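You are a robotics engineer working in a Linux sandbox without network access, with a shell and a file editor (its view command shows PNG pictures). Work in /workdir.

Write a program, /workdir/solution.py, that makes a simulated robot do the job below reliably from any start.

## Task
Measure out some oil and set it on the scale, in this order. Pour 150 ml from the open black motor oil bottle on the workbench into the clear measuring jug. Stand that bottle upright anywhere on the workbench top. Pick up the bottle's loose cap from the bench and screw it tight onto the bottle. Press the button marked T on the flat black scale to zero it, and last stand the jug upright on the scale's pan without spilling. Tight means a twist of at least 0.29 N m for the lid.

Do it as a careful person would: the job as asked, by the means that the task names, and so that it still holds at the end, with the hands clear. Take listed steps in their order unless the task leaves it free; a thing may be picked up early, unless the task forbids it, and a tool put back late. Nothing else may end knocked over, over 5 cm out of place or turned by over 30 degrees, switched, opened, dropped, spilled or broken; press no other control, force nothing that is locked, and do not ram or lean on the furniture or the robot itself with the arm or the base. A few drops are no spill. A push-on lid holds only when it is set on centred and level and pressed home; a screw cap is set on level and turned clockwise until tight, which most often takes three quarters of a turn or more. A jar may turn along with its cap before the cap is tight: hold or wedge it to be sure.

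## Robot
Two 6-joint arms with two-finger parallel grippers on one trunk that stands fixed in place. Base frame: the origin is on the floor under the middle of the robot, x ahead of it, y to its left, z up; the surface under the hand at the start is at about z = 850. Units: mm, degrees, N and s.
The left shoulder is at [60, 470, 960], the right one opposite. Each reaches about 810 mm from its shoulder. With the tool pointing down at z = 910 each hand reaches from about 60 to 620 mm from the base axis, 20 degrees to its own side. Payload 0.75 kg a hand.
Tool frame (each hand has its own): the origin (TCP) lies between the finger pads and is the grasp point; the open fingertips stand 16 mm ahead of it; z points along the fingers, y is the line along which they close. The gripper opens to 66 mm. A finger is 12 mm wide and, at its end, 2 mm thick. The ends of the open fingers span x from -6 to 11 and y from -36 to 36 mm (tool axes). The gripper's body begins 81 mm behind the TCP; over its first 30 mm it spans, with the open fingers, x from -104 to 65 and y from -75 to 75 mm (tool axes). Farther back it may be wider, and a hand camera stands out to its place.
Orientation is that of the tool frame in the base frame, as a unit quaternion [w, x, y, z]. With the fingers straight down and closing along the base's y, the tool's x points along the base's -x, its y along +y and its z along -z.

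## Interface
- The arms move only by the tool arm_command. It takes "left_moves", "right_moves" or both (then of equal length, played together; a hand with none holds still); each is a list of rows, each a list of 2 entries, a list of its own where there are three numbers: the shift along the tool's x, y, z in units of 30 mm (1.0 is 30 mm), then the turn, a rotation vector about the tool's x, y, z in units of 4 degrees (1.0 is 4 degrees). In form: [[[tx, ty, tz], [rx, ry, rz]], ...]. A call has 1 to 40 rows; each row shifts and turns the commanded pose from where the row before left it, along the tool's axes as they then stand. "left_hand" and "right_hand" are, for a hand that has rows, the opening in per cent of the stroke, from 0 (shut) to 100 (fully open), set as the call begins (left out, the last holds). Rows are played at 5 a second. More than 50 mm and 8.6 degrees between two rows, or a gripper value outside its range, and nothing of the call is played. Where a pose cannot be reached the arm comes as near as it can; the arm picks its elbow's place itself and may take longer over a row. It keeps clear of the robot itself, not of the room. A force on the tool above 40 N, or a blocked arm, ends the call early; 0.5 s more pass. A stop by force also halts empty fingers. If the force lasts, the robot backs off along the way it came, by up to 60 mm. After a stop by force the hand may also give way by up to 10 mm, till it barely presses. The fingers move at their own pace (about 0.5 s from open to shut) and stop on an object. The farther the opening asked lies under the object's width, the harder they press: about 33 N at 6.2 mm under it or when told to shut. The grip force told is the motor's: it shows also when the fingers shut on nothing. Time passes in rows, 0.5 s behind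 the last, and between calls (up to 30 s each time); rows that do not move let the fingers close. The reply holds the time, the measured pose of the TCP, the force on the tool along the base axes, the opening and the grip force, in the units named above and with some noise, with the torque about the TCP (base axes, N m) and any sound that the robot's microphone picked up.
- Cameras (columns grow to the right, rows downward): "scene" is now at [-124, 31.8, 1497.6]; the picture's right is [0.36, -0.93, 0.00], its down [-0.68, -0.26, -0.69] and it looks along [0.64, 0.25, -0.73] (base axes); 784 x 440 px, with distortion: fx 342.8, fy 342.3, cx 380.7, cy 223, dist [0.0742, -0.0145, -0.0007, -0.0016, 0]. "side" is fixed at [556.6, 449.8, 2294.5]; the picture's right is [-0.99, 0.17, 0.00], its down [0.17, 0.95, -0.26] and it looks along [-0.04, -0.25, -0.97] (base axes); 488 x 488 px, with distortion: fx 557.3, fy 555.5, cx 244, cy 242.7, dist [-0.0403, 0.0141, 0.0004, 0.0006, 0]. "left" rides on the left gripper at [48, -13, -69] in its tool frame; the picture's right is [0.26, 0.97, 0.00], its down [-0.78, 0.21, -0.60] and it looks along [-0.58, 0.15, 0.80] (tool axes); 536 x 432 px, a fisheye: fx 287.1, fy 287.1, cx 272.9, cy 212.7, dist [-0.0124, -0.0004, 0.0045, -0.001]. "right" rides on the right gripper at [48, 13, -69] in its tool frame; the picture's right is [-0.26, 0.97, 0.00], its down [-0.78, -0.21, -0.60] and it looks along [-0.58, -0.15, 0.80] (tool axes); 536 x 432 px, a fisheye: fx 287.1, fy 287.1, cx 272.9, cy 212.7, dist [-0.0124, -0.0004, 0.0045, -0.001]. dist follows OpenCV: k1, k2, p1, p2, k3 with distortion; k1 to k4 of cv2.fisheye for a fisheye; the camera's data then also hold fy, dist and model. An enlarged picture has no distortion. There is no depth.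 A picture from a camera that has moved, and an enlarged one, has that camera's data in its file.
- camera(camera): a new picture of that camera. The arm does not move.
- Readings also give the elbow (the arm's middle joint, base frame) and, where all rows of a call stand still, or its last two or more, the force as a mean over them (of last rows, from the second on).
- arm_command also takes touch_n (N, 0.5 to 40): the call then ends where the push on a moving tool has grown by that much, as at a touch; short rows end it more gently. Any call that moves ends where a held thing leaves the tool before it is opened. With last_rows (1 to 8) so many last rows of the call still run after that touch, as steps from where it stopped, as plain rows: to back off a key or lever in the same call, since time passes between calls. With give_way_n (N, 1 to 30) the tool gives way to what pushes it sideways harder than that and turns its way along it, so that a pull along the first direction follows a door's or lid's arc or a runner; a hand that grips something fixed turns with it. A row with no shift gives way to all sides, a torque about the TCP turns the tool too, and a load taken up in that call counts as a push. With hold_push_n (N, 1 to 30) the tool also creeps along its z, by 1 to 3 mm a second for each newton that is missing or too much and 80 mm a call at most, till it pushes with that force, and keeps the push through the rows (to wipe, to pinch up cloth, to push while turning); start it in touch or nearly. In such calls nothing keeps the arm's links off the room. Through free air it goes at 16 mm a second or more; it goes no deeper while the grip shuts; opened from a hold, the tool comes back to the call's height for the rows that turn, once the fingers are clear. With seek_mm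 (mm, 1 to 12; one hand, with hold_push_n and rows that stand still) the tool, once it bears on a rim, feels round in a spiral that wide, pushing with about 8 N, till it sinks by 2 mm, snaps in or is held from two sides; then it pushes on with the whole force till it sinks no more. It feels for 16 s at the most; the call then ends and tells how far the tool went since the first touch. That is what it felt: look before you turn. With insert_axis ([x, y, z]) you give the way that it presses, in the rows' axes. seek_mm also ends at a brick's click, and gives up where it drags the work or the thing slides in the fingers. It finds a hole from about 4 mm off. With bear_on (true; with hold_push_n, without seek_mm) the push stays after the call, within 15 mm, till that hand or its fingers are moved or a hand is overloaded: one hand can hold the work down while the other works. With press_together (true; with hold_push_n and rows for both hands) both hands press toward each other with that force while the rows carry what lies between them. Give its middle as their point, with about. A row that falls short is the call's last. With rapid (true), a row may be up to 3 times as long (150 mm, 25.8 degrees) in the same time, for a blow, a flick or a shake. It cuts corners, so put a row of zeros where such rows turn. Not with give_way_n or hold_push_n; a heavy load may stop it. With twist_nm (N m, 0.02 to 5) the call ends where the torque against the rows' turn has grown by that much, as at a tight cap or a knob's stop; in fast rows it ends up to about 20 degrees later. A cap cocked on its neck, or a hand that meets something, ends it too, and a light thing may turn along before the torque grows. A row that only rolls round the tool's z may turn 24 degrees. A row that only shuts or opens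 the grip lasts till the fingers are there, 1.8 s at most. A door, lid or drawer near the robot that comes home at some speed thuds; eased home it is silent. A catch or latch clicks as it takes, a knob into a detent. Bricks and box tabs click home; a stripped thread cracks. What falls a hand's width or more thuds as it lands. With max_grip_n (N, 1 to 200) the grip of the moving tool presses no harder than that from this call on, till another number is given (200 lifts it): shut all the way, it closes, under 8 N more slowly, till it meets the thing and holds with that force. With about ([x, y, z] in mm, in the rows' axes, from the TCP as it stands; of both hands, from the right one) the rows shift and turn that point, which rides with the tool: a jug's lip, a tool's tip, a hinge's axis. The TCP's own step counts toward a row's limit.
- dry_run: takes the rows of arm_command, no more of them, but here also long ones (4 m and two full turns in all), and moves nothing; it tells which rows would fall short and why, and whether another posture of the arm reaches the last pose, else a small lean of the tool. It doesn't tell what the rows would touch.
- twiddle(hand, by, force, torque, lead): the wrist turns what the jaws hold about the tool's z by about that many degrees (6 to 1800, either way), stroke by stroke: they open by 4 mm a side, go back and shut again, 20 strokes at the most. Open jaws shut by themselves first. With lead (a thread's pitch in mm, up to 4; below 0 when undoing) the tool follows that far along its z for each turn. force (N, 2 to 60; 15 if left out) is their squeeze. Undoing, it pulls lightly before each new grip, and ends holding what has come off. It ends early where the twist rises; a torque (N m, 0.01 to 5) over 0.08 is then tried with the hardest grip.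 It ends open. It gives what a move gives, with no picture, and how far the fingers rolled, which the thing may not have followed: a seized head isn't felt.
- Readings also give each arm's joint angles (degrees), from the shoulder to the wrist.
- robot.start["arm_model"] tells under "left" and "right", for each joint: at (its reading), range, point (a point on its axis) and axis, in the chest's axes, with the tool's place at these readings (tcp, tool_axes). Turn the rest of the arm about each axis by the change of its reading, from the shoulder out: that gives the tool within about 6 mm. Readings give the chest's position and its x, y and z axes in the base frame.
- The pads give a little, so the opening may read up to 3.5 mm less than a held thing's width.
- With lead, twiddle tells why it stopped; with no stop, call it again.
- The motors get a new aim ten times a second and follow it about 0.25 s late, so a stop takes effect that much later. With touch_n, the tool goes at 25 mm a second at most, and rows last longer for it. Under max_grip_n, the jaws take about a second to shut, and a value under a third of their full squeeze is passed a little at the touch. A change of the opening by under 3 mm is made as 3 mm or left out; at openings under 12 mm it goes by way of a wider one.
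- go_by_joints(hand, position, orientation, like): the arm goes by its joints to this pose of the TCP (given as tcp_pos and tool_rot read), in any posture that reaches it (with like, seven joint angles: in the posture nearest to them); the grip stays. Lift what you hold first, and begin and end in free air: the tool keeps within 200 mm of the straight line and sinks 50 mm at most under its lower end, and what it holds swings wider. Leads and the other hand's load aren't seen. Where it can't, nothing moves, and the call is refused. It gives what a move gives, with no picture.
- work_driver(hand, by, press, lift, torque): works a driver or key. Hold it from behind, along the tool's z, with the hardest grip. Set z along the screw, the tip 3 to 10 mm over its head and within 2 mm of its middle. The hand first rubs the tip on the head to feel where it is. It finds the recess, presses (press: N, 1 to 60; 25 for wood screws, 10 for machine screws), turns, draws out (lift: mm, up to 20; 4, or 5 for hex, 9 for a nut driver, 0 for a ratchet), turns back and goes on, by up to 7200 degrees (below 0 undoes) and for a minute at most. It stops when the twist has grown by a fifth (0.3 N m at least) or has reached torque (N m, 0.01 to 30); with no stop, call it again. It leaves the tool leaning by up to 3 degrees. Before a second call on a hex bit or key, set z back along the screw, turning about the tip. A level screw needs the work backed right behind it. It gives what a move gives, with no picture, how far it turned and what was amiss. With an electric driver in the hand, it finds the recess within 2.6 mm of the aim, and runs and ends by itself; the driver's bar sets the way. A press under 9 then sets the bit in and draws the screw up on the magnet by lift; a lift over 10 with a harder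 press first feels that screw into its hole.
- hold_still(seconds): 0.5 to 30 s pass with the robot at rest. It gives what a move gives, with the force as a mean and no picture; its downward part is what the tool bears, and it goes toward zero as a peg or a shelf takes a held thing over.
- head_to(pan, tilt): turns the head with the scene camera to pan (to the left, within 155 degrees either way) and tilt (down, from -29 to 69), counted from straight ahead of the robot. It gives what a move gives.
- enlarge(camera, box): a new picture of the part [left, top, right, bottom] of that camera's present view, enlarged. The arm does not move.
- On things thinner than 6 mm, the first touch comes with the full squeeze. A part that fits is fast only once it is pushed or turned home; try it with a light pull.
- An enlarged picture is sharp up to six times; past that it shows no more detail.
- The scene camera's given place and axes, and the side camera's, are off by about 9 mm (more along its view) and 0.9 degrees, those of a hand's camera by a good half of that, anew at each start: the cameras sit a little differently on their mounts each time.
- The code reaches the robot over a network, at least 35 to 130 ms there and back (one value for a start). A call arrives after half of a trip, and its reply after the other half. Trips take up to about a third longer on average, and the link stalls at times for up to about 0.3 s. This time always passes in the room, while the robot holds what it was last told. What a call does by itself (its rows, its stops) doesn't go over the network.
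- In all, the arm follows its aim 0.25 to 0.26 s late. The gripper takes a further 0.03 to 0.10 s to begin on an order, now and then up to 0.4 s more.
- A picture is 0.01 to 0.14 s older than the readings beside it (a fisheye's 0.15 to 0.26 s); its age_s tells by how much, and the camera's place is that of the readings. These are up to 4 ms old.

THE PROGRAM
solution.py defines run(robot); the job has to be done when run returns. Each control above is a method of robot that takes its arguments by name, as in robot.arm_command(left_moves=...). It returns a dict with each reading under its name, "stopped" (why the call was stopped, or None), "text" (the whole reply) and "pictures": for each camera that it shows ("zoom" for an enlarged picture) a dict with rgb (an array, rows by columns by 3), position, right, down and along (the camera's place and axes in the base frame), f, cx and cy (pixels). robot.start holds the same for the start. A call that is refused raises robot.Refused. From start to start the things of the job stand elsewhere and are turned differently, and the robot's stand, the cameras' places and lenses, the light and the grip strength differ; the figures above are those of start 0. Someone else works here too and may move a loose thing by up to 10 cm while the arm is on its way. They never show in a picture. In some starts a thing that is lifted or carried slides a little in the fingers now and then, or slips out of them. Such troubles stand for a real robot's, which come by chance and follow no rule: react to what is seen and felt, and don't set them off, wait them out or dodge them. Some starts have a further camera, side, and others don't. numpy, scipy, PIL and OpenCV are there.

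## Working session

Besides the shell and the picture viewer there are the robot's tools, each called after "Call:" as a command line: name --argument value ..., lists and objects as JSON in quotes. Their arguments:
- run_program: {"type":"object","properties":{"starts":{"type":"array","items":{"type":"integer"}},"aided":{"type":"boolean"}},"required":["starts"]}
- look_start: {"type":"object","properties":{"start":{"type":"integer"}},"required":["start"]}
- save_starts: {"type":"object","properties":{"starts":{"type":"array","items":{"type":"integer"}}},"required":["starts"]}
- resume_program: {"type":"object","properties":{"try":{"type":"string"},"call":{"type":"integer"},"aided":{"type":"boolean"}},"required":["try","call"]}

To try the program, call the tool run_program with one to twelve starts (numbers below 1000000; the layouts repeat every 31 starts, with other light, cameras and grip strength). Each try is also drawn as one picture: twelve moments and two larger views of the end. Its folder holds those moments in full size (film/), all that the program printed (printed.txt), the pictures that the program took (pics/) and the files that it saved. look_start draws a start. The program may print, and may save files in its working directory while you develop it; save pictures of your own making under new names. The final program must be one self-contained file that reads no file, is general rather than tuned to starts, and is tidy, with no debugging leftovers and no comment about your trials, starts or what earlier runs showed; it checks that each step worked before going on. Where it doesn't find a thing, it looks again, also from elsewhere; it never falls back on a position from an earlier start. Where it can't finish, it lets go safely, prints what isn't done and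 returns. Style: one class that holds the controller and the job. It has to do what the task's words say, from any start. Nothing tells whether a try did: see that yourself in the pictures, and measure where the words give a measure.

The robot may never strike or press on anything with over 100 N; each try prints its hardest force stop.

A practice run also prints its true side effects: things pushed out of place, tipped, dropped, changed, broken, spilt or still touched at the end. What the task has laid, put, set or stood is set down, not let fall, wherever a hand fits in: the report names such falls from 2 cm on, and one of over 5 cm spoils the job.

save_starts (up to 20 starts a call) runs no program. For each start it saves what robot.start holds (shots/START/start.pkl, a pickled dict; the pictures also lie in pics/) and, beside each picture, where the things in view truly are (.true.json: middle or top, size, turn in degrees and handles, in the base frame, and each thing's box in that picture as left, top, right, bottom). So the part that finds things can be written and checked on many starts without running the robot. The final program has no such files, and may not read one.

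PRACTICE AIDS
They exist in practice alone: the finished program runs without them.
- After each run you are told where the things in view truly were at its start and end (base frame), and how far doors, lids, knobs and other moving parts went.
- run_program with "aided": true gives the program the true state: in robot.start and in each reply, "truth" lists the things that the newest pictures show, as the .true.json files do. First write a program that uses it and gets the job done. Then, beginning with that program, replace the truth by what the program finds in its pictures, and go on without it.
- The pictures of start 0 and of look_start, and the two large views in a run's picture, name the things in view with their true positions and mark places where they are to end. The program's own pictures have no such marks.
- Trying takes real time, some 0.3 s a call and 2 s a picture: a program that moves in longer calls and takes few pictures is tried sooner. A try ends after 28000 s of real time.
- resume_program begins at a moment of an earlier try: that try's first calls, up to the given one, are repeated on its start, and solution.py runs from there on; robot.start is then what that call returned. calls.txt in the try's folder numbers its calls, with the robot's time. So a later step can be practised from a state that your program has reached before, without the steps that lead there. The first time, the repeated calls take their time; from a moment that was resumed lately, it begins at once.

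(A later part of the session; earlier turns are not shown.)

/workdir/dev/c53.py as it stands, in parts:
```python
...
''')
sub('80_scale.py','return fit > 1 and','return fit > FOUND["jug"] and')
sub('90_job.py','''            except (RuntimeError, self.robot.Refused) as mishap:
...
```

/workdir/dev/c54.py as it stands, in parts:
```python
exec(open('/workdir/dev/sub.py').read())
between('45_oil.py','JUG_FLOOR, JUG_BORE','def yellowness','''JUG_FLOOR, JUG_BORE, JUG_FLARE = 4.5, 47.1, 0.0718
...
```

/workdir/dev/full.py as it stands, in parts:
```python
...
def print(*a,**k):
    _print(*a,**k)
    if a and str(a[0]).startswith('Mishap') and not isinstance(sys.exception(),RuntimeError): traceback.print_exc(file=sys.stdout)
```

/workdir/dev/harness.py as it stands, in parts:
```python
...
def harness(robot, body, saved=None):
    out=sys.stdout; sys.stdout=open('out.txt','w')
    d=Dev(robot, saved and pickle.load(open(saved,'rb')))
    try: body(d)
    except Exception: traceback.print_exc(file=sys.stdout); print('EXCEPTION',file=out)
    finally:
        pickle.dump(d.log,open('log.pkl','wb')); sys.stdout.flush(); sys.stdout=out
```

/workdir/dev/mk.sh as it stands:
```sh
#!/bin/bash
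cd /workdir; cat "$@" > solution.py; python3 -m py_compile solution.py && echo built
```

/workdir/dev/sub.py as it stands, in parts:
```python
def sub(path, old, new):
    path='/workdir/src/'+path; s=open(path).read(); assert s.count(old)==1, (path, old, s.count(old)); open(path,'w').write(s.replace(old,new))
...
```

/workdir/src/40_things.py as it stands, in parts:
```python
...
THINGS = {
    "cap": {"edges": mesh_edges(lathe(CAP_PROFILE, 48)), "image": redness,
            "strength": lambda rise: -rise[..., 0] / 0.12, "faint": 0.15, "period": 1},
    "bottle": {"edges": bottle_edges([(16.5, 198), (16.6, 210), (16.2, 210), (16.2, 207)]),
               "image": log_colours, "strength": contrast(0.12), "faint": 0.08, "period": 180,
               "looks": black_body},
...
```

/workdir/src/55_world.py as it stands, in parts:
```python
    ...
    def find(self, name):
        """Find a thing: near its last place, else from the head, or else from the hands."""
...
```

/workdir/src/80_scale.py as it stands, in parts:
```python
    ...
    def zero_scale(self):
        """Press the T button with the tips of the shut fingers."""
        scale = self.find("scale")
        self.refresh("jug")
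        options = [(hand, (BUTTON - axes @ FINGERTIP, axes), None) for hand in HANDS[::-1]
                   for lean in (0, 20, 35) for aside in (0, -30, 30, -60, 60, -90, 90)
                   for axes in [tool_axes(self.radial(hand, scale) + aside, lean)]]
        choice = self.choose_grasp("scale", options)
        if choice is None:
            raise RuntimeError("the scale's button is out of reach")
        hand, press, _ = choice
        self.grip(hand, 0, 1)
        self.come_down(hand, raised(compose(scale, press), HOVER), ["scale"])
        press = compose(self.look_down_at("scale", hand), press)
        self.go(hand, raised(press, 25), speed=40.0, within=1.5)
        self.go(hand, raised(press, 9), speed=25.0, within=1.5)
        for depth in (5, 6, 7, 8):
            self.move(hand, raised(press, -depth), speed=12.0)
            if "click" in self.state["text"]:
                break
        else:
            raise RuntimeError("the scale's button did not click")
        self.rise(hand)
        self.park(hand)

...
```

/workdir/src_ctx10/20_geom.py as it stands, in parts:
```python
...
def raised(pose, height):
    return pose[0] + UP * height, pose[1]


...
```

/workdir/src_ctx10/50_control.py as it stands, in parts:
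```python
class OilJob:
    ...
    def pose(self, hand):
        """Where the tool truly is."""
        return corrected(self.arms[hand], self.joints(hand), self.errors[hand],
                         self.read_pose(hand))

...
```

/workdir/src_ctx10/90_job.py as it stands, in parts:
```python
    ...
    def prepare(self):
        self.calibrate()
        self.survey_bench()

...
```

View /workdir/view/a.png

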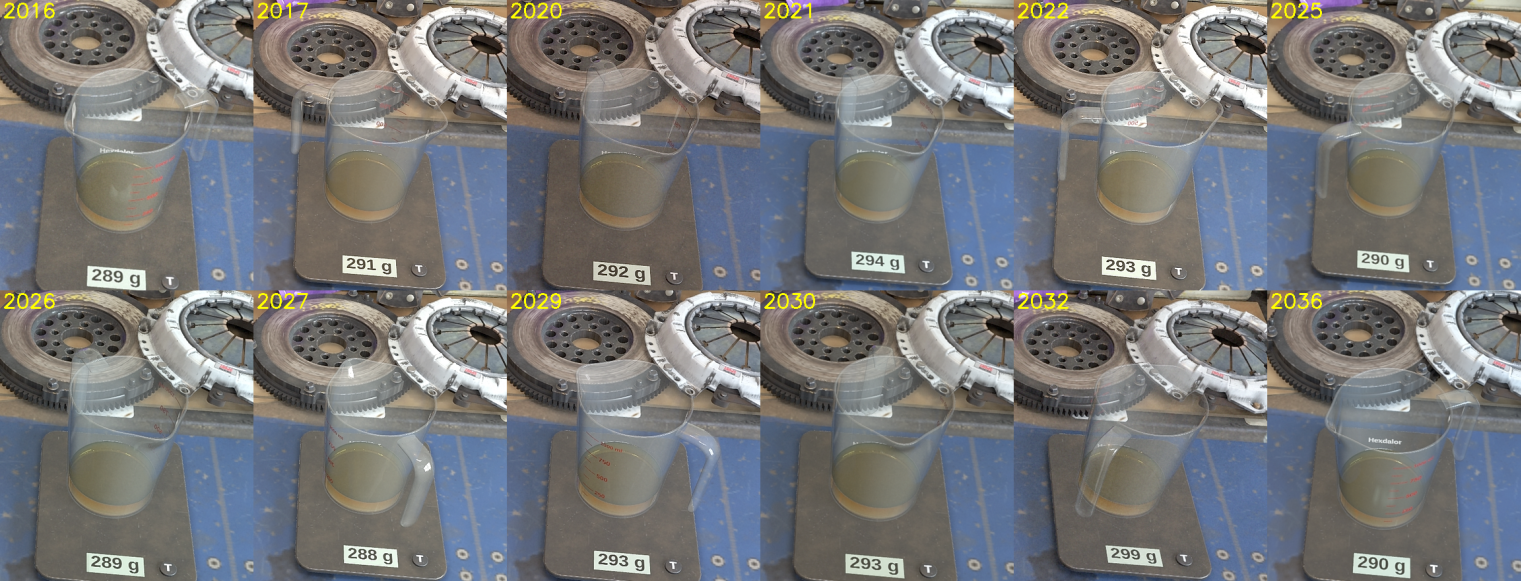

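View /workdir/runs/040_start2036/film.png

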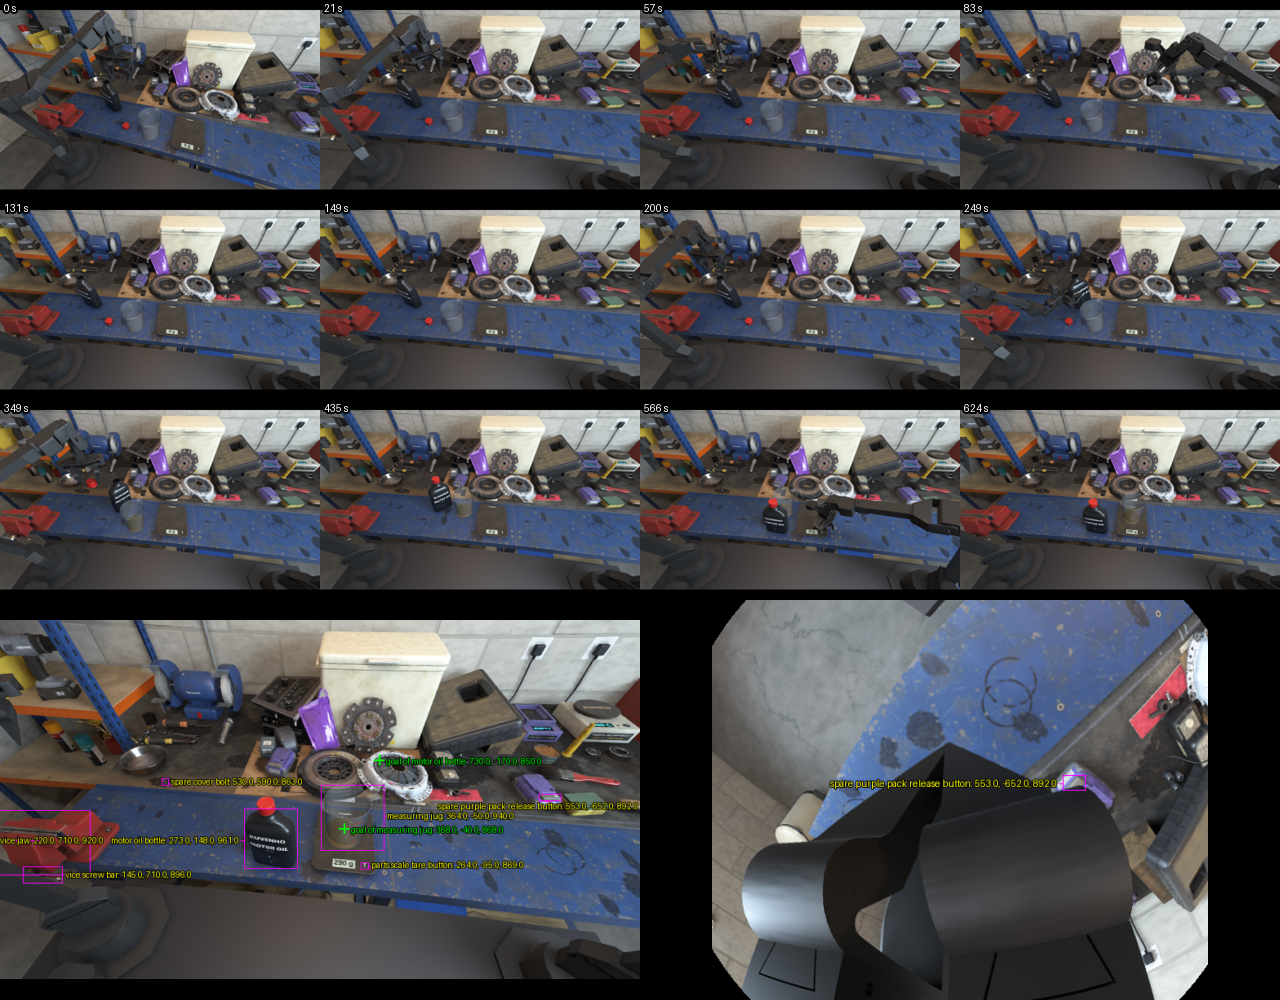

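```bash
cd /workdir && head -c 600 runs/040_start2036/calls.txt; echo; grep -n -i -E "left the|thud|stopped" runs/040_start2036/calls.txt runs/040_start2026/calls.txt | cut -c1-220 | head; ls runs/040_start2017/pics/*.png | xargs -n1 basename | sort -n | tail -28 | tr '\n' ' '; cat dev/pics.py
```

```text
1 1.3 s head_to
2 3.5 s go_by_joints
3 5.0 s go_by_joints
4 5.1 s camera
5 5.3 s enlarge
6 5.5 s enlarge
7 5.6 s enlarge
8 5.7 s enlarge
9 5.9 s enlarge
10 6.0 s enlarge
11 9.3 s go_by_joints
12 10.4 s hold_still
13 10.5 s camera
14 15.2 s go_by_joints
15 16.3 s hold_still
16 16.4 s camera
17 21.4 s go_by_joints
18 22.4 s hold_still
19 22.6 s camera
20 26.9 s go_by_joints
21 28.0 s hold_still
22 28.1 s camera
23 31.4 s go_by_joints
24 32.5 s hold_still
25 32.6 s camera
26 36.5 s go_by_joints
27 37.6 s hold_still
28 37.8 s camera
29 42.2 s go_by_joints
30 43.3 s hold_still
31 43.4 s camera
32 5
305_zoom.png 307_left.png 314_zoom.png 315_zoom.png 316_zoom.png 319_zoom.png 320_zoom.png 330_zoom.png 336_right.png 351_left.png 382_zoom.png 383_zoom.png 384_zoom.png 385_zoom.png 390_zoom.png 392_right.png 403_zoom.png 404_zoom.png 405_zoom.png 410_zoom.png 412_right.png 422_zoom.png 423_zoom.png 424_zoom.png 426_zoom.png 427_zoom.png 437_zoom.png 438_zoom.png import sys,cv2,numpy as np,glob
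run=sys.argv[1]; scale=float(sys.argv[2]); cols=int(sys.argv[3]); ims=[]
for n in sys.argv[4:]:
    f=glob.glob(f'/workdir/runs/{run}/pics/{int(n):03d}_*.png')[0]; im=cv2.imread(f); cv2.putText(im,n,(5,25),0,0.9,(0,255,255),2); ims.append(im)
h=max(i.shape[0] for i in ims); w=max(i.shape[1] for i in ims)
ims=[cv2.copyMakeBorder(i,0,h-i.shape[0],0,w-i.shape[1],0) for i in ims]
while len(ims)%cols: ims.append(ims[0]*0)
M=np.vstack([np.hstack(ims[i:i+cols]) for i in range(0,len(ims),cols)])
cv2.imwrite('/workdir/view/a.png',cv2.resize(M,None,fx=scale,fy=scale,interpolation=cv2.INTER_AREA))
```

```bash
cd /workdir && python3 dev/pics.py 040_start2017 0.5 3 384 390 392 403 404 438 && cp view/a.png view/b.png; for r in 2036 2026; do ls runs/040_start$r/pics/*.png | xargs -n1 basename | sort -n | sed -n '30,75p' | tr '\n' ' '; echo; done; sed -n '75,125p' runs/040_start2036/calls.txt | tr '\n' ';'
```

```text
085_scene.png 086_scene.png 087_zoom.png 088_zoom.png 089_zoom.png 090_zoom.png 091_scene.png 092_zoom.png 093_zoom.png 094_zoom.png 095_zoom.png 096_scene.png 097_zoom.png 099_zoom.png 100_zoom.png 101_zoom.png 102_scene.png 103_zoom.png 104_zoom.png 105_zoom.png 106_zoom.png 111_zoom.png 113_left.png 131_zoom.png 132_zoom.png 134_zoom.png 135_zoom.png 139_zoom.png 141_left.png 149_zoom.png 150_zoom.png 151_zoom.png 152_zoom.png 155_zoom.png 156_zoom.png 167_zoom.png 170_zoom.png 172_left.png 175_zoom.png 187_zoom.png 188_zoom.png 190_zoom.png 191_zoom.png 193_zoom.png 194_zoom.png 199_zoom.png 
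086_scene.png 087_scene.png 088_zoom.png 089_zoom.png 090_zoom.png 091_zoom.png 092_scene.png 093_zoom.png 094_zoom.png 095_zoom.png 096_zoom.png 097_scene.png 098_zoom.png 100_zoom.png 101_zoom.png 102_zoom.png 103_scene.png 104_zoom.png 105_zoom.png 106_zoom.png 108_zoom.png 113_zoom.png 115_left.png 132_zoom.png 133_zoom.png 134_zoom.png 135_zoom.png 140_zoom.png 142_left.png 150_zoom.png 152_zoom.png 153_zoom.png 165_zoom.png 167_left.png 175_zoom.png 177_zoom.png 178_zoom.png 179_zoom.png 181_zoom.png 182_zoom.png 192_zoom.png 195_zoom.png 197_left.png 200_zoom.png 211_zoom.png 214_zoom.png 
75 137.9 s enlarge;76 138.6 s enlarge;77 139.3 s enlarge;78 140.0 s camera;79 149.0 s enlarge;80 150.1 s enlarge;81 151.1 s enlarge;82 152.2 s enlarge;83 153.3 s camera;84 159.5 s enlarge;85 160.3 s enlarge;86 161.2 s enlarge;87 162.0 s enlarge;88 165.6 s arm_command;89 167.1 s go_by_joints;90 168.1 s arm_command;91 168.2 s enlarge;92 169.5 s hold_still;93 169.7 s camera;94 170.8 s arm_command;95 171.7 s arm_command;96 172.7 s arm_command;97 173.7 s arm_command;98 174.8 s arm_command;99 176.8 s arm_command;100 178.8 s arm_command;101 180.0 s arm_command;102 181.6 s arm_command;103 183.1 s arm_command;104 184.1 s arm_command;105 185.6 s go_by_joints;106 186.8 s arm_command;107 188.3 s arm_command;108 189.1 s go_by_joints;109 189.2 s enlarge;110 189.7 s enlarge;111 190.5 s enlarge;112 191.3 s enlarge;113 194.7 s arm_command;114 196.3 s go_by_joints;115 197.1 s arm_command;116 197.2 s enlarge;117 198.5 s hold_still;118 198.6 s camera;119 199.7 s arm_command;120 200.8 s arm_command;121 201.8 s arm_command;122 202.9 s arm_command;123 205.1 s arm_command;124 206.6 s arm_command;125 206.7 s enlarge;
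```

View /workdir/view/b.png

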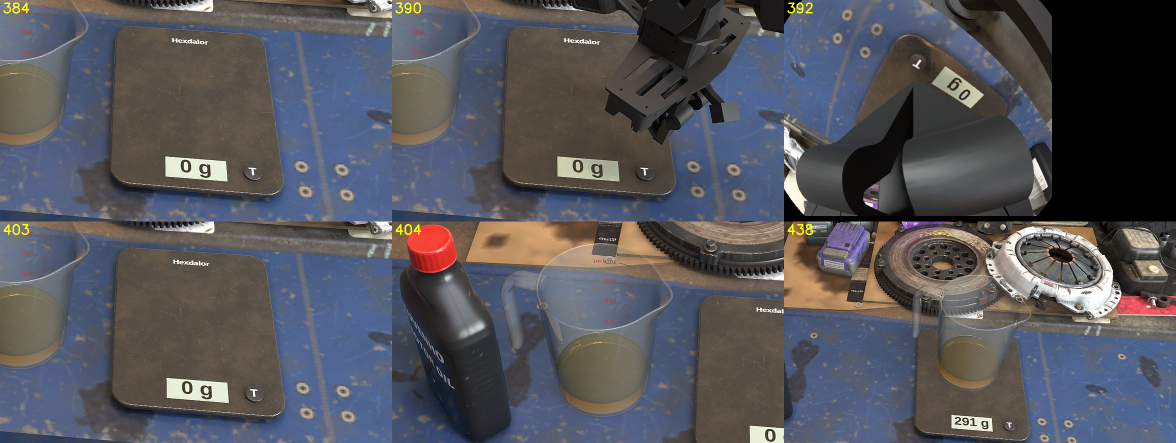

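```bash
cd /workdir && cat dev/b.sh; cat dev/full.py; cat dev/e19.py; grep -n "def joint_friction" -A14 src/20_geom.py
```

```text
#!/bin/bash
# build a dev program: all of src without its run(), the harness and the named parts
cd /workdir; (cat src/*.py | python3 -c "import sys; s=sys.stdin.read(); print(s[:s.rindex('def run(robot)')])"; cat dev/harness.py dev/full.py "$@") > solution.py; python3 -m py_compile solution.py && echo built
NAMES=('motor oil bottle','lid','measuring jug')
def attempt(s,step,tries=4):
    print('=== STEP',step.__name__,'t',s.state['time_s'],'real',round(time.time()-T0)); s.tag=step.__name__
    ok=OilJob.attempt(s,step,tries)
    s.look(); print('=== END',step.__name__,ok,{n[:3]:(t.get('centre'),t.get('yaw'),t.get('tilt')) for n,t in s.truth.items() if n in NAMES or 'scale' in n})
    print('=== BELIEF',{n:(p[0].round(1).tolist(),round(heading_of(p))) for n,p in s.things.items()})
    if step.__name__=='weigh_jug' and 'scale' in s.things: s.tag='display'; s.enlarge(placed(s.things['scale'],np.array([[-86,0,18.]])))
    s.snapshot(step.__name__); sys.stdout.flush(); return ok
Dev.attempt=attempt
def logged(name,fmt):
    f=getattr(OilJob,name)
    def g(s,*a,**k):
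        r=f(s,*a,**k); print('   >',name,fmt(s,a,r)); return r
    setattr(Dev,name,g)
logged('read_jug',lambda s,a,r:f"t={s.state['time_s']} tilt={tilt_of(s.held_pose('left')):.2f} V={s.oil_ml:.1f}")
logged('find',lambda s,a,r:f"{a[0]} {r[0]} {heading_of(r):.1f}")
logged('look_down_at',lambda s,a,r:f"{a[0]} {r[0]} {heading_of(r):.1f}")
logged('check_held',lambda s,a,r:f"{s.held[a[0]][0]} at {s.held_pose(a[0])[0]} tilt {tilt_of(s.held_pose(a[0])):.1f} tcp-in-thing {inverse(s.held[a[0]][1])[0]} slid {r:.0f} o={s.state[a[0]+'_opening']}")
logged('cap_on_neck',lambda s,a,r:f"{r}")
logged('turn_cap',lambda s,a,r:f"{r}")
for nm in ('start_cap','ready_bottle','hold_bottle','put_jug_at','put_bottle_at'): logged(nm,lambda s,a,r:(s.look(),'DONE',{n[:3]:(t.get('centre'),t.get('yaw'),t.get('tilt')) for n,t in s.truth.items() if n in NAMES})[1:])
logged('choose_way',lambda s,a,r:'') if False else None
T0=time.time()
_refit=refit
def refit(thing,cam,pose,*a):
    r=_refit(thing,cam,pose,*a); name=next((n for n in THINGS if THINGS[n] is thing),"capped"); print(f"   ~ refit {name} {'hand' if cam['fisheye'] else 'head'} fit={r[1]:.2f} moved={gap(r[0],pose)[0]:.1f},{gap(r[0],pose)[1]:.1f} at {r[0][0][:2]}"); return r
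_fo=fit_outline
def fit_outline(cam,thing,guesses,spread,*a):
    r=_fo(cam,thing,guesses,spread,*a)
    if list(spread[:3]) not in([8,8,0],[3,3,0]): print(f"   ~ part {list(spread[:3])} n={len(guesses)} {r[0][0]} {r[1]:.2f}")
    elif list(spread[:3])==[3,3,0] and r[1]<1.3: print(f"   ~ readjug {r[1]:.2f}")
    return r
_print=print
def print(*a,**k):
    _print(*a,**k)
    if a and str(a[0]).startswith('Mishap') and not isinstance(sys.exception(),RuntimeError): traceback.print_exc(file=sys.stdout)
def run(robot): harness(robot, lambda d: d.work())
263:def joint_friction(arm, joints):
264-    """The N m that each joint needs to slide; the shoulder's grows with its load."""
265-    elbow, wrist, tcp, _ = arm_chain(arm, joints)
266-    lever = np.linalg.norm((0.6 * elbow + 0.55 * wrist + 0.45 * tcp - 1.6 * arm["shoulder"])[:2])
267-    return np.array([0.22, 0.75 + 0.0033 * lever, 1.55, 0.07, 0.32, 0.01])
268-
269-
270-def arm_foot(arm, errors):
271-    """The true pose of the arm's foot, as a shift and a turn of the base frame."""
272-    rotation = turn([errors[9], errors[10], 0])
273-    return arm["shoulder"] + errors[6:9] - rotation @ arm["shoulder"], rotation
274-
275-
276-def corrected(arm, joints, errors, pose):
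277-    """Where a pose that rides on the tool truly is, given where it is read."""
```

```bash
cd /workdir && sed -i "s/'put_jug_at',//" dev/full.py && cat > /tmp/ed3.py <<'EOF'
exec(open('/workdir/dev/sub.py').read())
sub('80_scale.py', """            raise RuntimeError("the scale's button did not click")
""", """            raise RuntimeError("the scale's button did not click")
        self.move(hand, raised(self.pose(hand), -1.5), speed=2.5, push=3.0)
""")
EOF
python3 /tmp/ed3.py; cat > dev/e22.py <<'EOF'
def run(robot):
    def go(d):
        d.prepare()
        for n in THINGS: d.find(n)
        mv=d.move
        def move(hand,*p,**k):
            r=mv(hand,*p,**k)
            if k.get('speed',99)<=12: print('PRESS',hand,k,'z',round(d.pose(hand)[0][2]-16-871,1),'F',d.state[hand+'_contact_force'],'click' in d.state['text'],r)
            return r
        d.move=move
        d.zero_scale()
    harness(robot,go)
EOF
cat dev/harness.py | head -60; dev/b.sh dev/e22.py
```

```text
import sys, pickle, time, traceback
np.set_printoptions(suppress=True, precision=1, linewidth=200)
class Dev(OilJob):
    def __init__(s, robot, saved=None):
        s.log=[]; s.truth={}; s.n=0; s.tag=''
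        if saved is None: OilJob.__init__(s, robot)
        else:
            s.__dict__.update(saved); s.robot=robot; s.state.update(robot.start); s.log=[]; s.n=0; s.__dict__.setdefault('models',dict(THINGS)); s.__dict__.setdefault('loads',{h:np.array([0,.7,.3,0,0,0]) for h in HANDS})
        s.see(robot.start)
    def see(s,r):
        for t in r.get('truth',[]) or []: s.truth[t['name']]=t
    def call(s, name, **kw):
        r=OilJob.call(s,name,**kw); s.n+=1; s.see(r)
        if r.get('pictures'): s.log.append((s.n,s.tag,{k:v for k,v in s.state.items() if k not in('pictures','truth','arm_model')},r['pictures'],dict(s.truth),s.head_error.copy(),dict(s.errors)))
        known=('time_s','left_','right_','chest','head pan','taken')
        ex=[l for l in r['text'].split('\n') if l and not l.startswith(known+('stops so far',)) and 'joints allow' not in l and 'of its own' not in l]
        hs=[h for h in HANDS if h+'_moves' in kw or kw.get('hand')==h]
        for h in hs:
            p,R=s.pose(h); o={k:v for k,v in kw.items() if k not in('left_moves','right_moves','position','orientation','like','hand')}
            print(f"#{s.n} t={s.state['time_s']} {name} {h[0]} n={len(kw.get(h+'_moves',[]))} {o or ''} p={p} q={s.joints(h)} F={s.state[h+'_contact_force']} M={s.state[h+'_moment']} o={s.state[h+'_opening']} g={s.state[h+'_grasp_force']}")
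        if ex or r.get('stopped'): print(f'#{s.n}   TEXT',ex,r.get('stopped'))
        return r
    def snapshot(s,name):
        pickle.dump({k:v for k,v in s.__dict__.items() if k not in('robot','log','models')},open(name+'.pkl','wb')); print('SNAP',name,'at call',s.n)
    def true(s,name,key='centre'): return np.array(s.truth[name][key],float)
    def tell(s,*names):
        s.look()
        for n in names: print('TRUTH',{k:v for k,v in s.truth[n].items() if k not in('size',)})
def harness(robot, body, saved=None):
    out=sys.stdout; sys.stdout=open('out.txt','w')
    d=Dev(robot, saved and pickle.load(open(saved,'rb')))
    try: body(d)
    except Exception: traceback.print_exc(file=sys.stdout); print('EXCEPTION',file=out)
    finally:
        pickle.dump(d.log,open('log.pkl','wb')); sys.stdout.flush(); sys.stdout=out
built
```

Call:
run_program --starts '[2017,2030,2032,2022,2016,2020]'

```text
start 2017: the program ran to its end; ended at 148 s after 104 calls; force stops 0; side effects: none; picture: runs/041_start2017/film.png
truly, at the start (base frame, mm): motor oil bottle middle [444.0, 449.0, 961.0], turned -121.0 degrees; measuring jug middle [386.0, 110.0, 922.0], turned 81.0 degrees; parts scale tare button middle [314.0, -145.0, 869.0], slid to -0.0 (shut 0.0, open 2.0); parts scale pan top [418.0, -90.0, 868.0], turned -90.0 degrees; lid middle [350.0, 270.0, 861.0], turned -90.0 degrees; plastic tag middle [581.0, -319.0, 851.0], turned -90.0 degrees; terminal clamp bolt middle [631.0, -438.0, 861.0], turned to -0.0 degrees (shut 0.0, open 720.0); battery terminal clamp middle [632.0, -458.0, 859.0], turned -98.0 degrees; red box flap middle [627.0, -440.0, 851.0], turned -90.0 degrees
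truly, at the end (base frame, mm): motor oil bottle middle [444.0, 449.0, 961.0], turned -121.0 degrees; measuring jug middle [386.0, 110.0, 922.0], turned 81.0 degrees; workbench top top [780.0, -220.0, 850.0], turned -90.0 degrees; parts scale tare button middle [314.0, -145.0, 869.0], slid to -0.0 (shut 0.0, open 2.0); parts scale pan top [418.0, -90.0, 868.0], turned -90.0 degrees; vice jaw middle [270.0, 660.0, 920.0], slid to 0.0 (shut 0.0, open 80.0); vice screw bar middle [195.0, 660.0, 896.0], turned to 0.0 degrees (shut 0.0, open 200.0)
truly, parts that move: parts scale tare button slides from 0 (shut) to 2 (open) mm: -0 at the start, -0 to 2 on the way, -0 at the end; terminal clamp bolt turns from 0 (shut) to 720 (open) degrees: -0 at the start, -0 to -0 on the way, -0 at the end; vice jaw slides from 0 (shut) to 80 (open) mm: 0 at the start, 0 to 0 on the way, 0 at the end; vice screw bar turns from 0 (shut) to 200 (open) degrees: 0 at the start, 0 to 0 on the way, 0 at the end; purple battery pack release button slides from 0 (shut) to 3 (open) mm: -0 at the start, -0 to -0 on the way, -0 at the end; black card end turns from 0 (shut) to 150 (open) degrees: 0 at the start, 0 to 0 on the way, 0 at the end; black card end turns from 0 (shut) to 150 (open) degrees: 0 at the start, 0 to 0 on the way, 0 at the end; black card end turns from 0 (shut) to 150 (open) degrees: 0 at the start, 0 to 0 on the way, 0 at the end

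start 2030: the program ran to its end; ended at 152 s after 105 calls; force stops 0; side effects: none; picture: runs/041_start2030/film.png
truly, at the start (base frame, mm): motor oil bottle middle [438.0, 382.0, 961.0], turned -97.0 degrees; measuring jug middle [393.0, 148.0, 922.0], turned -23.0 degrees; parts scale tare button middle [314.0, -145.0, 869.0], slid to -0.0 (shut 0.0, open 2.0); parts scale pan top [418.0, -90.0, 868.0], turned -90.0 degrees; lid middle [350.0, 270.0, 861.0], turned -90.0 degrees; plastic tag middle [581.0, -319.0, 851.0], turned -90.0 degrees; terminal clamp bolt middle [631.0, -438.0, 861.0], turned to -0.0 degrees (shut 0.0, open 720.0); battery terminal clamp middle [632.0, -458.0, 859.0], turned -98.0 degrees
truly, at the end (base frame, mm): motor oil bottle middle [438.0, 382.0, 961.0], turned -97.0 degrees; measuring jug middle [393.0, 148.0, 922.0], turned -23.0 degrees; workbench top top [780.0, -220.0, 850.0], turned -90.0 degrees; parts scale tare button middle [314.0, -145.0, 869.0], slid to -0.0 (shut 0.0, open 2.0); parts scale pan top [418.0, -90.0, 868.0], turned -90.0 degrees; vice jaw middle [270.0, 660.0, 920.0], slid to 0.0 (shut 0.0, open 80.0); vice screw bar middle [195.0, 660.0, 896.0], turned to 0.0 degrees (shut 0.0, open 200.0)
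truly, parts that move: parts scale tare button slides from 0 (shut) to 2 (open) mm: -0 at the start, -0 to 2 on the way, -0 at the end; terminal clamp bolt turns from 0 (shut) to 720 (open) degrees: -0 at the start, -0 to -0 on the way, -0 at the end; vice jaw slides from 0 (shut) to 80 (open) mm: 0 at the start, 0 to 0 on the way, 0 at the end; vice screw bar turns from 0 (shut) to 200 (open) degrees: 0 at the start, 0 to 0 on the way, 0 at the end; black card end turns from 0 (shut) to 150 (open) degrees: 0 at the start, 0 to 0 on the way, 0 at the end; purple battery pack release button slides from 0 (shut) to 3 (open) mm: -0 at the start, -0 to -0 on the way, -0 at the end; black card end turns from 0 (shut) to 150 (open) degrees: 0 at the start, 0 to 0 on the way, 0 at the end; black card end turns from 0 (shut) to 150 (open) degrees: 0 at the start, 0 to 0 on the way, 0 at the end

start 2032: the program ran to its end; ended at 149 s after 106 calls; force stops 0; side effects: none; picture: runs/041_start2032/film.png
truly, at the start (base frame, mm): motor oil bottle middle [391.0, 330.0, 961.0], turned 139.0 degrees; measuring jug middle [380.0, -24.0, 922.0], turned 165.0 degrees; workbench top top [830.0, -370.0, 850.0], turned -90.0 degrees; parts scale tare button middle [364.0, -295.0, 869.0], slid to -0.0 (shut 0.0, open 2.0); parts scale pan top [468.0, -240.0, 868.0], turned -90.0 degrees; lid middle [400.0, 120.0, 861.0], turned -90.0 degrees; parts scale middle [450.0, -240.0, 859.0], turned -90.0 degrees
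truly, at the end (base frame, mm): motor oil bottle middle [391.0, 330.0, 961.0], turned 139.0 degrees; measuring jug middle [380.0, -24.0, 922.0], turned 165.0 degrees; workbench top top [830.0, -370.0, 850.0], turned -90.0 degrees; parts scale tare button middle [364.0, -295.0, 869.0], slid to -0.0 (shut 0.0, open 2.0); parts scale pan top [468.0, -240.0, 868.0], turned -90.0 degrees; vice jaw middle [320.0, 510.0, 920.0], slid to 0.0 (shut 0.0, open 80.0); vice screw bar middle [245.0, 510.0, 896.0], turned to 0.0 degrees (shut 0.0, open 200.0)
truly, parts that move: parts scale tare button slides from 0 (shut) to 2 (open) mm: -0 at the start, -0 to 2 on the way, -0 at the end; vice jaw slides from 0 (shut) to 80 (open) mm: 0 at the start, 0 to 0 on the way, 0 at the end; vice screw bar turns from 0 (shut) to 200 (open) degrees: 0 at the start, 0 to 0 on the way, 0 at the end; black card end turns from 0 (shut) to 150 (open) degrees: 0 at the start, 0 to 0 on the way, 0 at the end; purple battery pack release button slides from 0 (shut) to 3 (open) mm: -0 at the start, -0 to -0 on the way, -0 at the end; terminal clamp bolt turns from 0 (shut) to 720 (open) degrees: -0 at the start, -0 to -0 on the way, -0 at the end; round cream release button slides from 0 (shut) to 4 (open) mm: -0 at the start, -0 to -0 on the way, -0 at the end

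start 2022: the program ran to its end; ended at 154 s after 105 calls; force stops 0; side effects: none; picture: runs/041_start2022/film.png
truly, at the start (base frame, mm): motor oil bottle middle [503.0, 384.0, 961.0], turned 96.0 degrees; measuring jug middle [406.0, 109.0, 922.0], turned 159.0 degrees; parts scale tare button middle [314.0, -145.0, 869.0], slid to -0.0 (shut 0.0, open 2.0); parts scale pan top [418.0, -90.0, 868.0], turned -90.0 degrees; lid middle [350.0, 270.0, 861.0], turned -90.0 degrees; plastic tag middle [581.0, -319.0, 851.0], turned -90.0 degrees; terminal clamp bolt middle [631.0, -438.0, 861.0], turned to -0.0 degrees (shut 0.0, open 720.0); battery terminal clamp middle [632.0, -458.0, 859.0], turned -98.0 degrees; red box flap middle [627.0, -440.0, 851.0], turned -90.0 degrees
truly, at the end (base frame, mm): motor oil bottle middle [503.0, 384.0, 961.0], turned 96.0 degrees; measuring jug middle [406.0, 109.0, 922.0], turned 159.0 degrees; workbench top top [780.0, -220.0, 850.0], turned -90.0 degrees; parts scale tare button middle [314.0, -145.0, 869.0], slid to -0.0 (shut 0.0, open 2.0); parts scale pan top [418.0, -90.0, 868.0], turned -90.0 degrees; vice jaw middle [270.0, 660.0, 920.0], slid to 0.0 (shut 0.0, open 80.0); vice screw bar middle [195.0, 660.0, 896.0], turned to 0.0 degrees (shut 0.0, open 200.0); spare purple pack release button middle [603.0, -702.0, 892.0], slid to -0.0 (shut 0.0, open 3.0)
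truly, parts that move: parts scale tare button slides from 0 (shut) to 2 (open) mm: -0 at the start, -0 to 2 on the way, -0 at the end; terminal clamp bolt turns from 0 (shut) to 720 (open) degrees: -0 at the start, -0 to -0 on the way, -0 at the end; vice jaw slides from 0 (shut) to 80 (open) mm: 0 at the start, 0 to 0 on the way, 0 at the end; vice screw bar turns from 0 (shut) to 200 (open) degrees: 0 at the start, 0 to 0 on the way, 0 at the end; black card end turns from 0 (shut) to 150 (open) degrees: 0 at the start, 0 to 0 on the way, 0 at the end; purple battery pack release button slides from 0 (shut) to 3 (open) mm: -0 at the start, -0 to -0 on the way, -0 at the end; black card end turns from 0 (shut) to 150 (open) degrees: 0 at the start, 0 to 0 on the way, 0 at the end; black card end turns from 0 (shut) to 150 (open) degrees: 0 at the start, 0 to 0 on the way, 0 at the end

start 2016: the program ran to its end; ended at 144 s after 103 calls; force stops 0; side effects: none; picture: runs/041_start2016/film.png
truly, at the start (base frame, mm): motor oil bottle middle [354.0, 557.0, 961.0], turned 116.0 degrees; measuring jug middle [341.0, 149.0, 922.0], turned -15.0 degrees; workbench top top [730.0, -170.0, 850.0], turned -90.0 degrees; parts scale tare button middle [264.0, -95.0, 869.0], slid to -0.0 (shut 0.0, open 2.0); parts scale pan top [368.0, -40.0, 868.0], turned -90.0 degrees; lid middle [300.0, 320.0, 861.0], turned -90.0 degrees; spare purple pack release button middle [553.0, -652.0, 892.0], slid to -0.0 (shut 0.0, open 3.0); battery terminal clamp middle [582.0, -408.0, 859.0], turned -98.0 degrees; terminal clamp bolt middle [581.0, -388.0, 861.0], turned to -0.0 degrees (shut 0.0, open 720.0); red box flap middle [577.0, -390.0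, 851.0], turned -90.0 degrees; round cream release button middle [624.0, -386.0, 900.0], slid to -0.0 (shut 0.0, open 4.0); plastic tag middle [531.0, -269.0, 851.0], turned -90.0 degrees; spare purple pack middle [600.0, -645.0, 875.0], turned -82.0 degrees
truly, at the end (base frame, mm): motor oil bottle middle [354.0, 557.0, 961.0], turned 116.0 degrees; measuring jug middle [341.0, 149.0, 922.0], turned -15.0 degrees; workbench top top [730.0, -170.0, 850.0], turned -90.0 degrees; parts scale tare button middle [264.0, -95.0, 869.0], slid to -0.0 (shut 0.0, open 2.0); parts scale pan top [368.0, -40.0, 868.0], turned -90.0 degrees; vice jaw middle [220.0, 710.0, 920.0], slid to 0.0 (shut 0.0, open 80.0); vice screw bar middle [145.0, 710.0, 896.0], turned to 0.0 degrees (shut 0.0, open 200.0); spare purple pack release button middle [553.0, -652.0, 892.0], slid to -0.0 (shut 0.0, open 3.0); spare cover bolt middle [530.0, 590.0, 863.0], turned -90.0 degrees; lid middle [300.0, 320.0, 861.0], turned -90.0 degrees
truly, parts that move: parts scale tare button slides from 0 (shut) to 2 (open) mm: -0 at the start, -0 to 2 on the way, -0 at the end; spare purple pack release button slides from 0 (shut) to 3 (open) mm: -0 at the start, -0 to -0 on the way, -0 at the end; terminal clamp bolt turns from 0 (shut) to 720 (open) degrees: -0 at the start, -0 to -0 on the way, -0 at the end; round cream release button slides from 0 (shut) to 4 (open) mm: -0 at the start, -0 to -0 on the way, -0 at the end; vice jaw slides from 0 (shut) to 80 (open) mm: 0 at the start, 0 to 0 on the way, 0 at the end; vice screw bar turns from 0 (shut) to 200 (open) degrees: 0 at the start, 0 to 0 on the way, 0 at the end; purple battery pack release button slides from 0 (shut) to 3 (open)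 mm: -0 at the start, -0 to -0 on the way, -0 at the end; black card end turns from 0 (shut) to 150 (open) degrees: 0 at the start, 0 to 0 on the way, 0 at the end

start 2020: the program ran to its end; ended at 141 s after 102 calls; force stops 0; side effects: none; picture: runs/041_start2020/film.png
truly, at the start (base frame, mm): motor oil bottle middle [497.0, 470.0, 961.0], turned 161.0 degrees; measuring jug middle [466.0, 172.0, 922.0], turned -1.0 degrees; parts scale tare button middle [314.0, -145.0, 869.0], slid to -0.0 (shut 0.0, open 2.0); parts scale pan top [418.0, -90.0, 868.0], turned -90.0 degrees; lid middle [350.0, 270.0, 861.0], turned -90.0 degrees; plastic tag middle [581.0, -319.0, 851.0], turned -90.0 degrees; terminal clamp bolt middle [631.0, -438.0, 861.0], turned to -0.0 degrees (shut 0.0, open 720.0); battery terminal clamp middle [632.0, -458.0, 859.0], turned -98.0 degrees; red box flap middle [627.0, -440.0, 851.0], turned -90.0 degrees
truly, at the end (base frame, mm): motor oil bottle middle [497.0, 470.0, 961.0], turned 161.0 degrees; measuring jug middle [466.0, 172.0, 922.0], turned -1.0 degrees; workbench top top [780.0, -220.0, 850.0], turned -90.0 degrees; parts scale tare button middle [314.0, -145.0, 869.0], slid to -0.0 (shut 0.0, open 2.0); parts scale pan top [418.0, -90.0, 868.0], turned -90.0 degrees; vice jaw middle [270.0, 660.0, 920.0], slid to 0.0 (shut 0.0, open 80.0); vice screw bar middle [195.0, 660.0, 896.0], turned to 0.0 degrees (shut 0.0, open 200.0)
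truly, parts that move: parts scale tare button slides from 0 (shut) to 2 (open) mm: -0 at the start, -0 to 2 on the way, -0 at the end; terminal clamp bolt turns from 0 (shut) to 720 (open) degrees: -0 at the start, -0 to -0 on the way, -0 at the end; vice jaw slides from 0 (shut) to 80 (open) mm: 0 at the start, 0 to 0 on the way, 0 at the end; vice screw bar turns from 0 (shut) to 200 (open) degrees: 0 at the start, 0 to 0 on the way, 0 at the end; black card end turns from 0 (shut) to 150 (open) degrees: 0 at the start, 0 to 0 on the way, 0 at the end; purple battery pack release button slides from 0 (shut) to 3 (open) mm: -0 at the start, -0 to -0 on the way, -0 at the end; black card end turns from 0 (shut) to 150 (open) degrees: 0 at the start, 0 to 0 on the way, 0 at the end; black card end turns from 0 (shut) to 150 (open) degrees: 0 at the start, 0 to 0 on the way, 0 at the end
```

```bash
cd /workdir && dev/mk.sh src/*.py; for r in runs/041_*; do echo $r; grep PRESS $r/out.txt; done
```

```text
built
runs/041_start2016
PRESS right {'speed': 12.0} z -3.8 F [1.4, -0.3, 7.3] True None
PRESS right {'speed': 2.5, 'push': 3.0} z -4.1 F [3.6, 3.8, 17.9] False None
runs/041_start2017
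PRESS right {'speed': 12.0} z -3.8 F [1.6, 1.9, 8.2] True None
PRESS right {'speed': 2.5, 'push': 3.0} z -4.3 F [0.2, 2.3, 16.0] False None
runs/041_start2020
PRESS right {'speed': 12.0} z -3.8 F [-3.3, -3.2, 6.9] True None
PRESS right {'speed': 2.5, 'push': 3.0} z -4.0 F [-1.7, -1.9, 15.7] False None
runs/041_start2022
PRESS right {'speed': 12.0} z -3.8 F [1.9, 2.2, 7.9] True None
PRESS right {'speed': 2.5, 'push': 3.0} z -4.3 F [-1.8, -2.4, 14.2] False None
runs/041_start2030
PRESS right {'speed': 12.0} z -4.1 F [5.7, 7.7, 14.3] True None
PRESS right {'speed': 2.5, 'push': 3.0} z -4.2 F [4.8, 8.5, 19.6] False None
runs/041_start2032
PRESS right {'speed': 12.0} z -3.2 F [2.3, 3.1, 9.1] False None
PRESS right {'speed': 12.0} z -4.8 F [-2.9, -0.4, 7.6] True None
PRESS right {'speed': 2.5, 'push': 3.0} z -5.0 F [1.3, 0.8, 20.9] False None
```

```bash
cd /workdir && dev/mk.sh src/*.py && cp solution.py final_042.py && awk 'length>100' solution.py
```

```text
built
```

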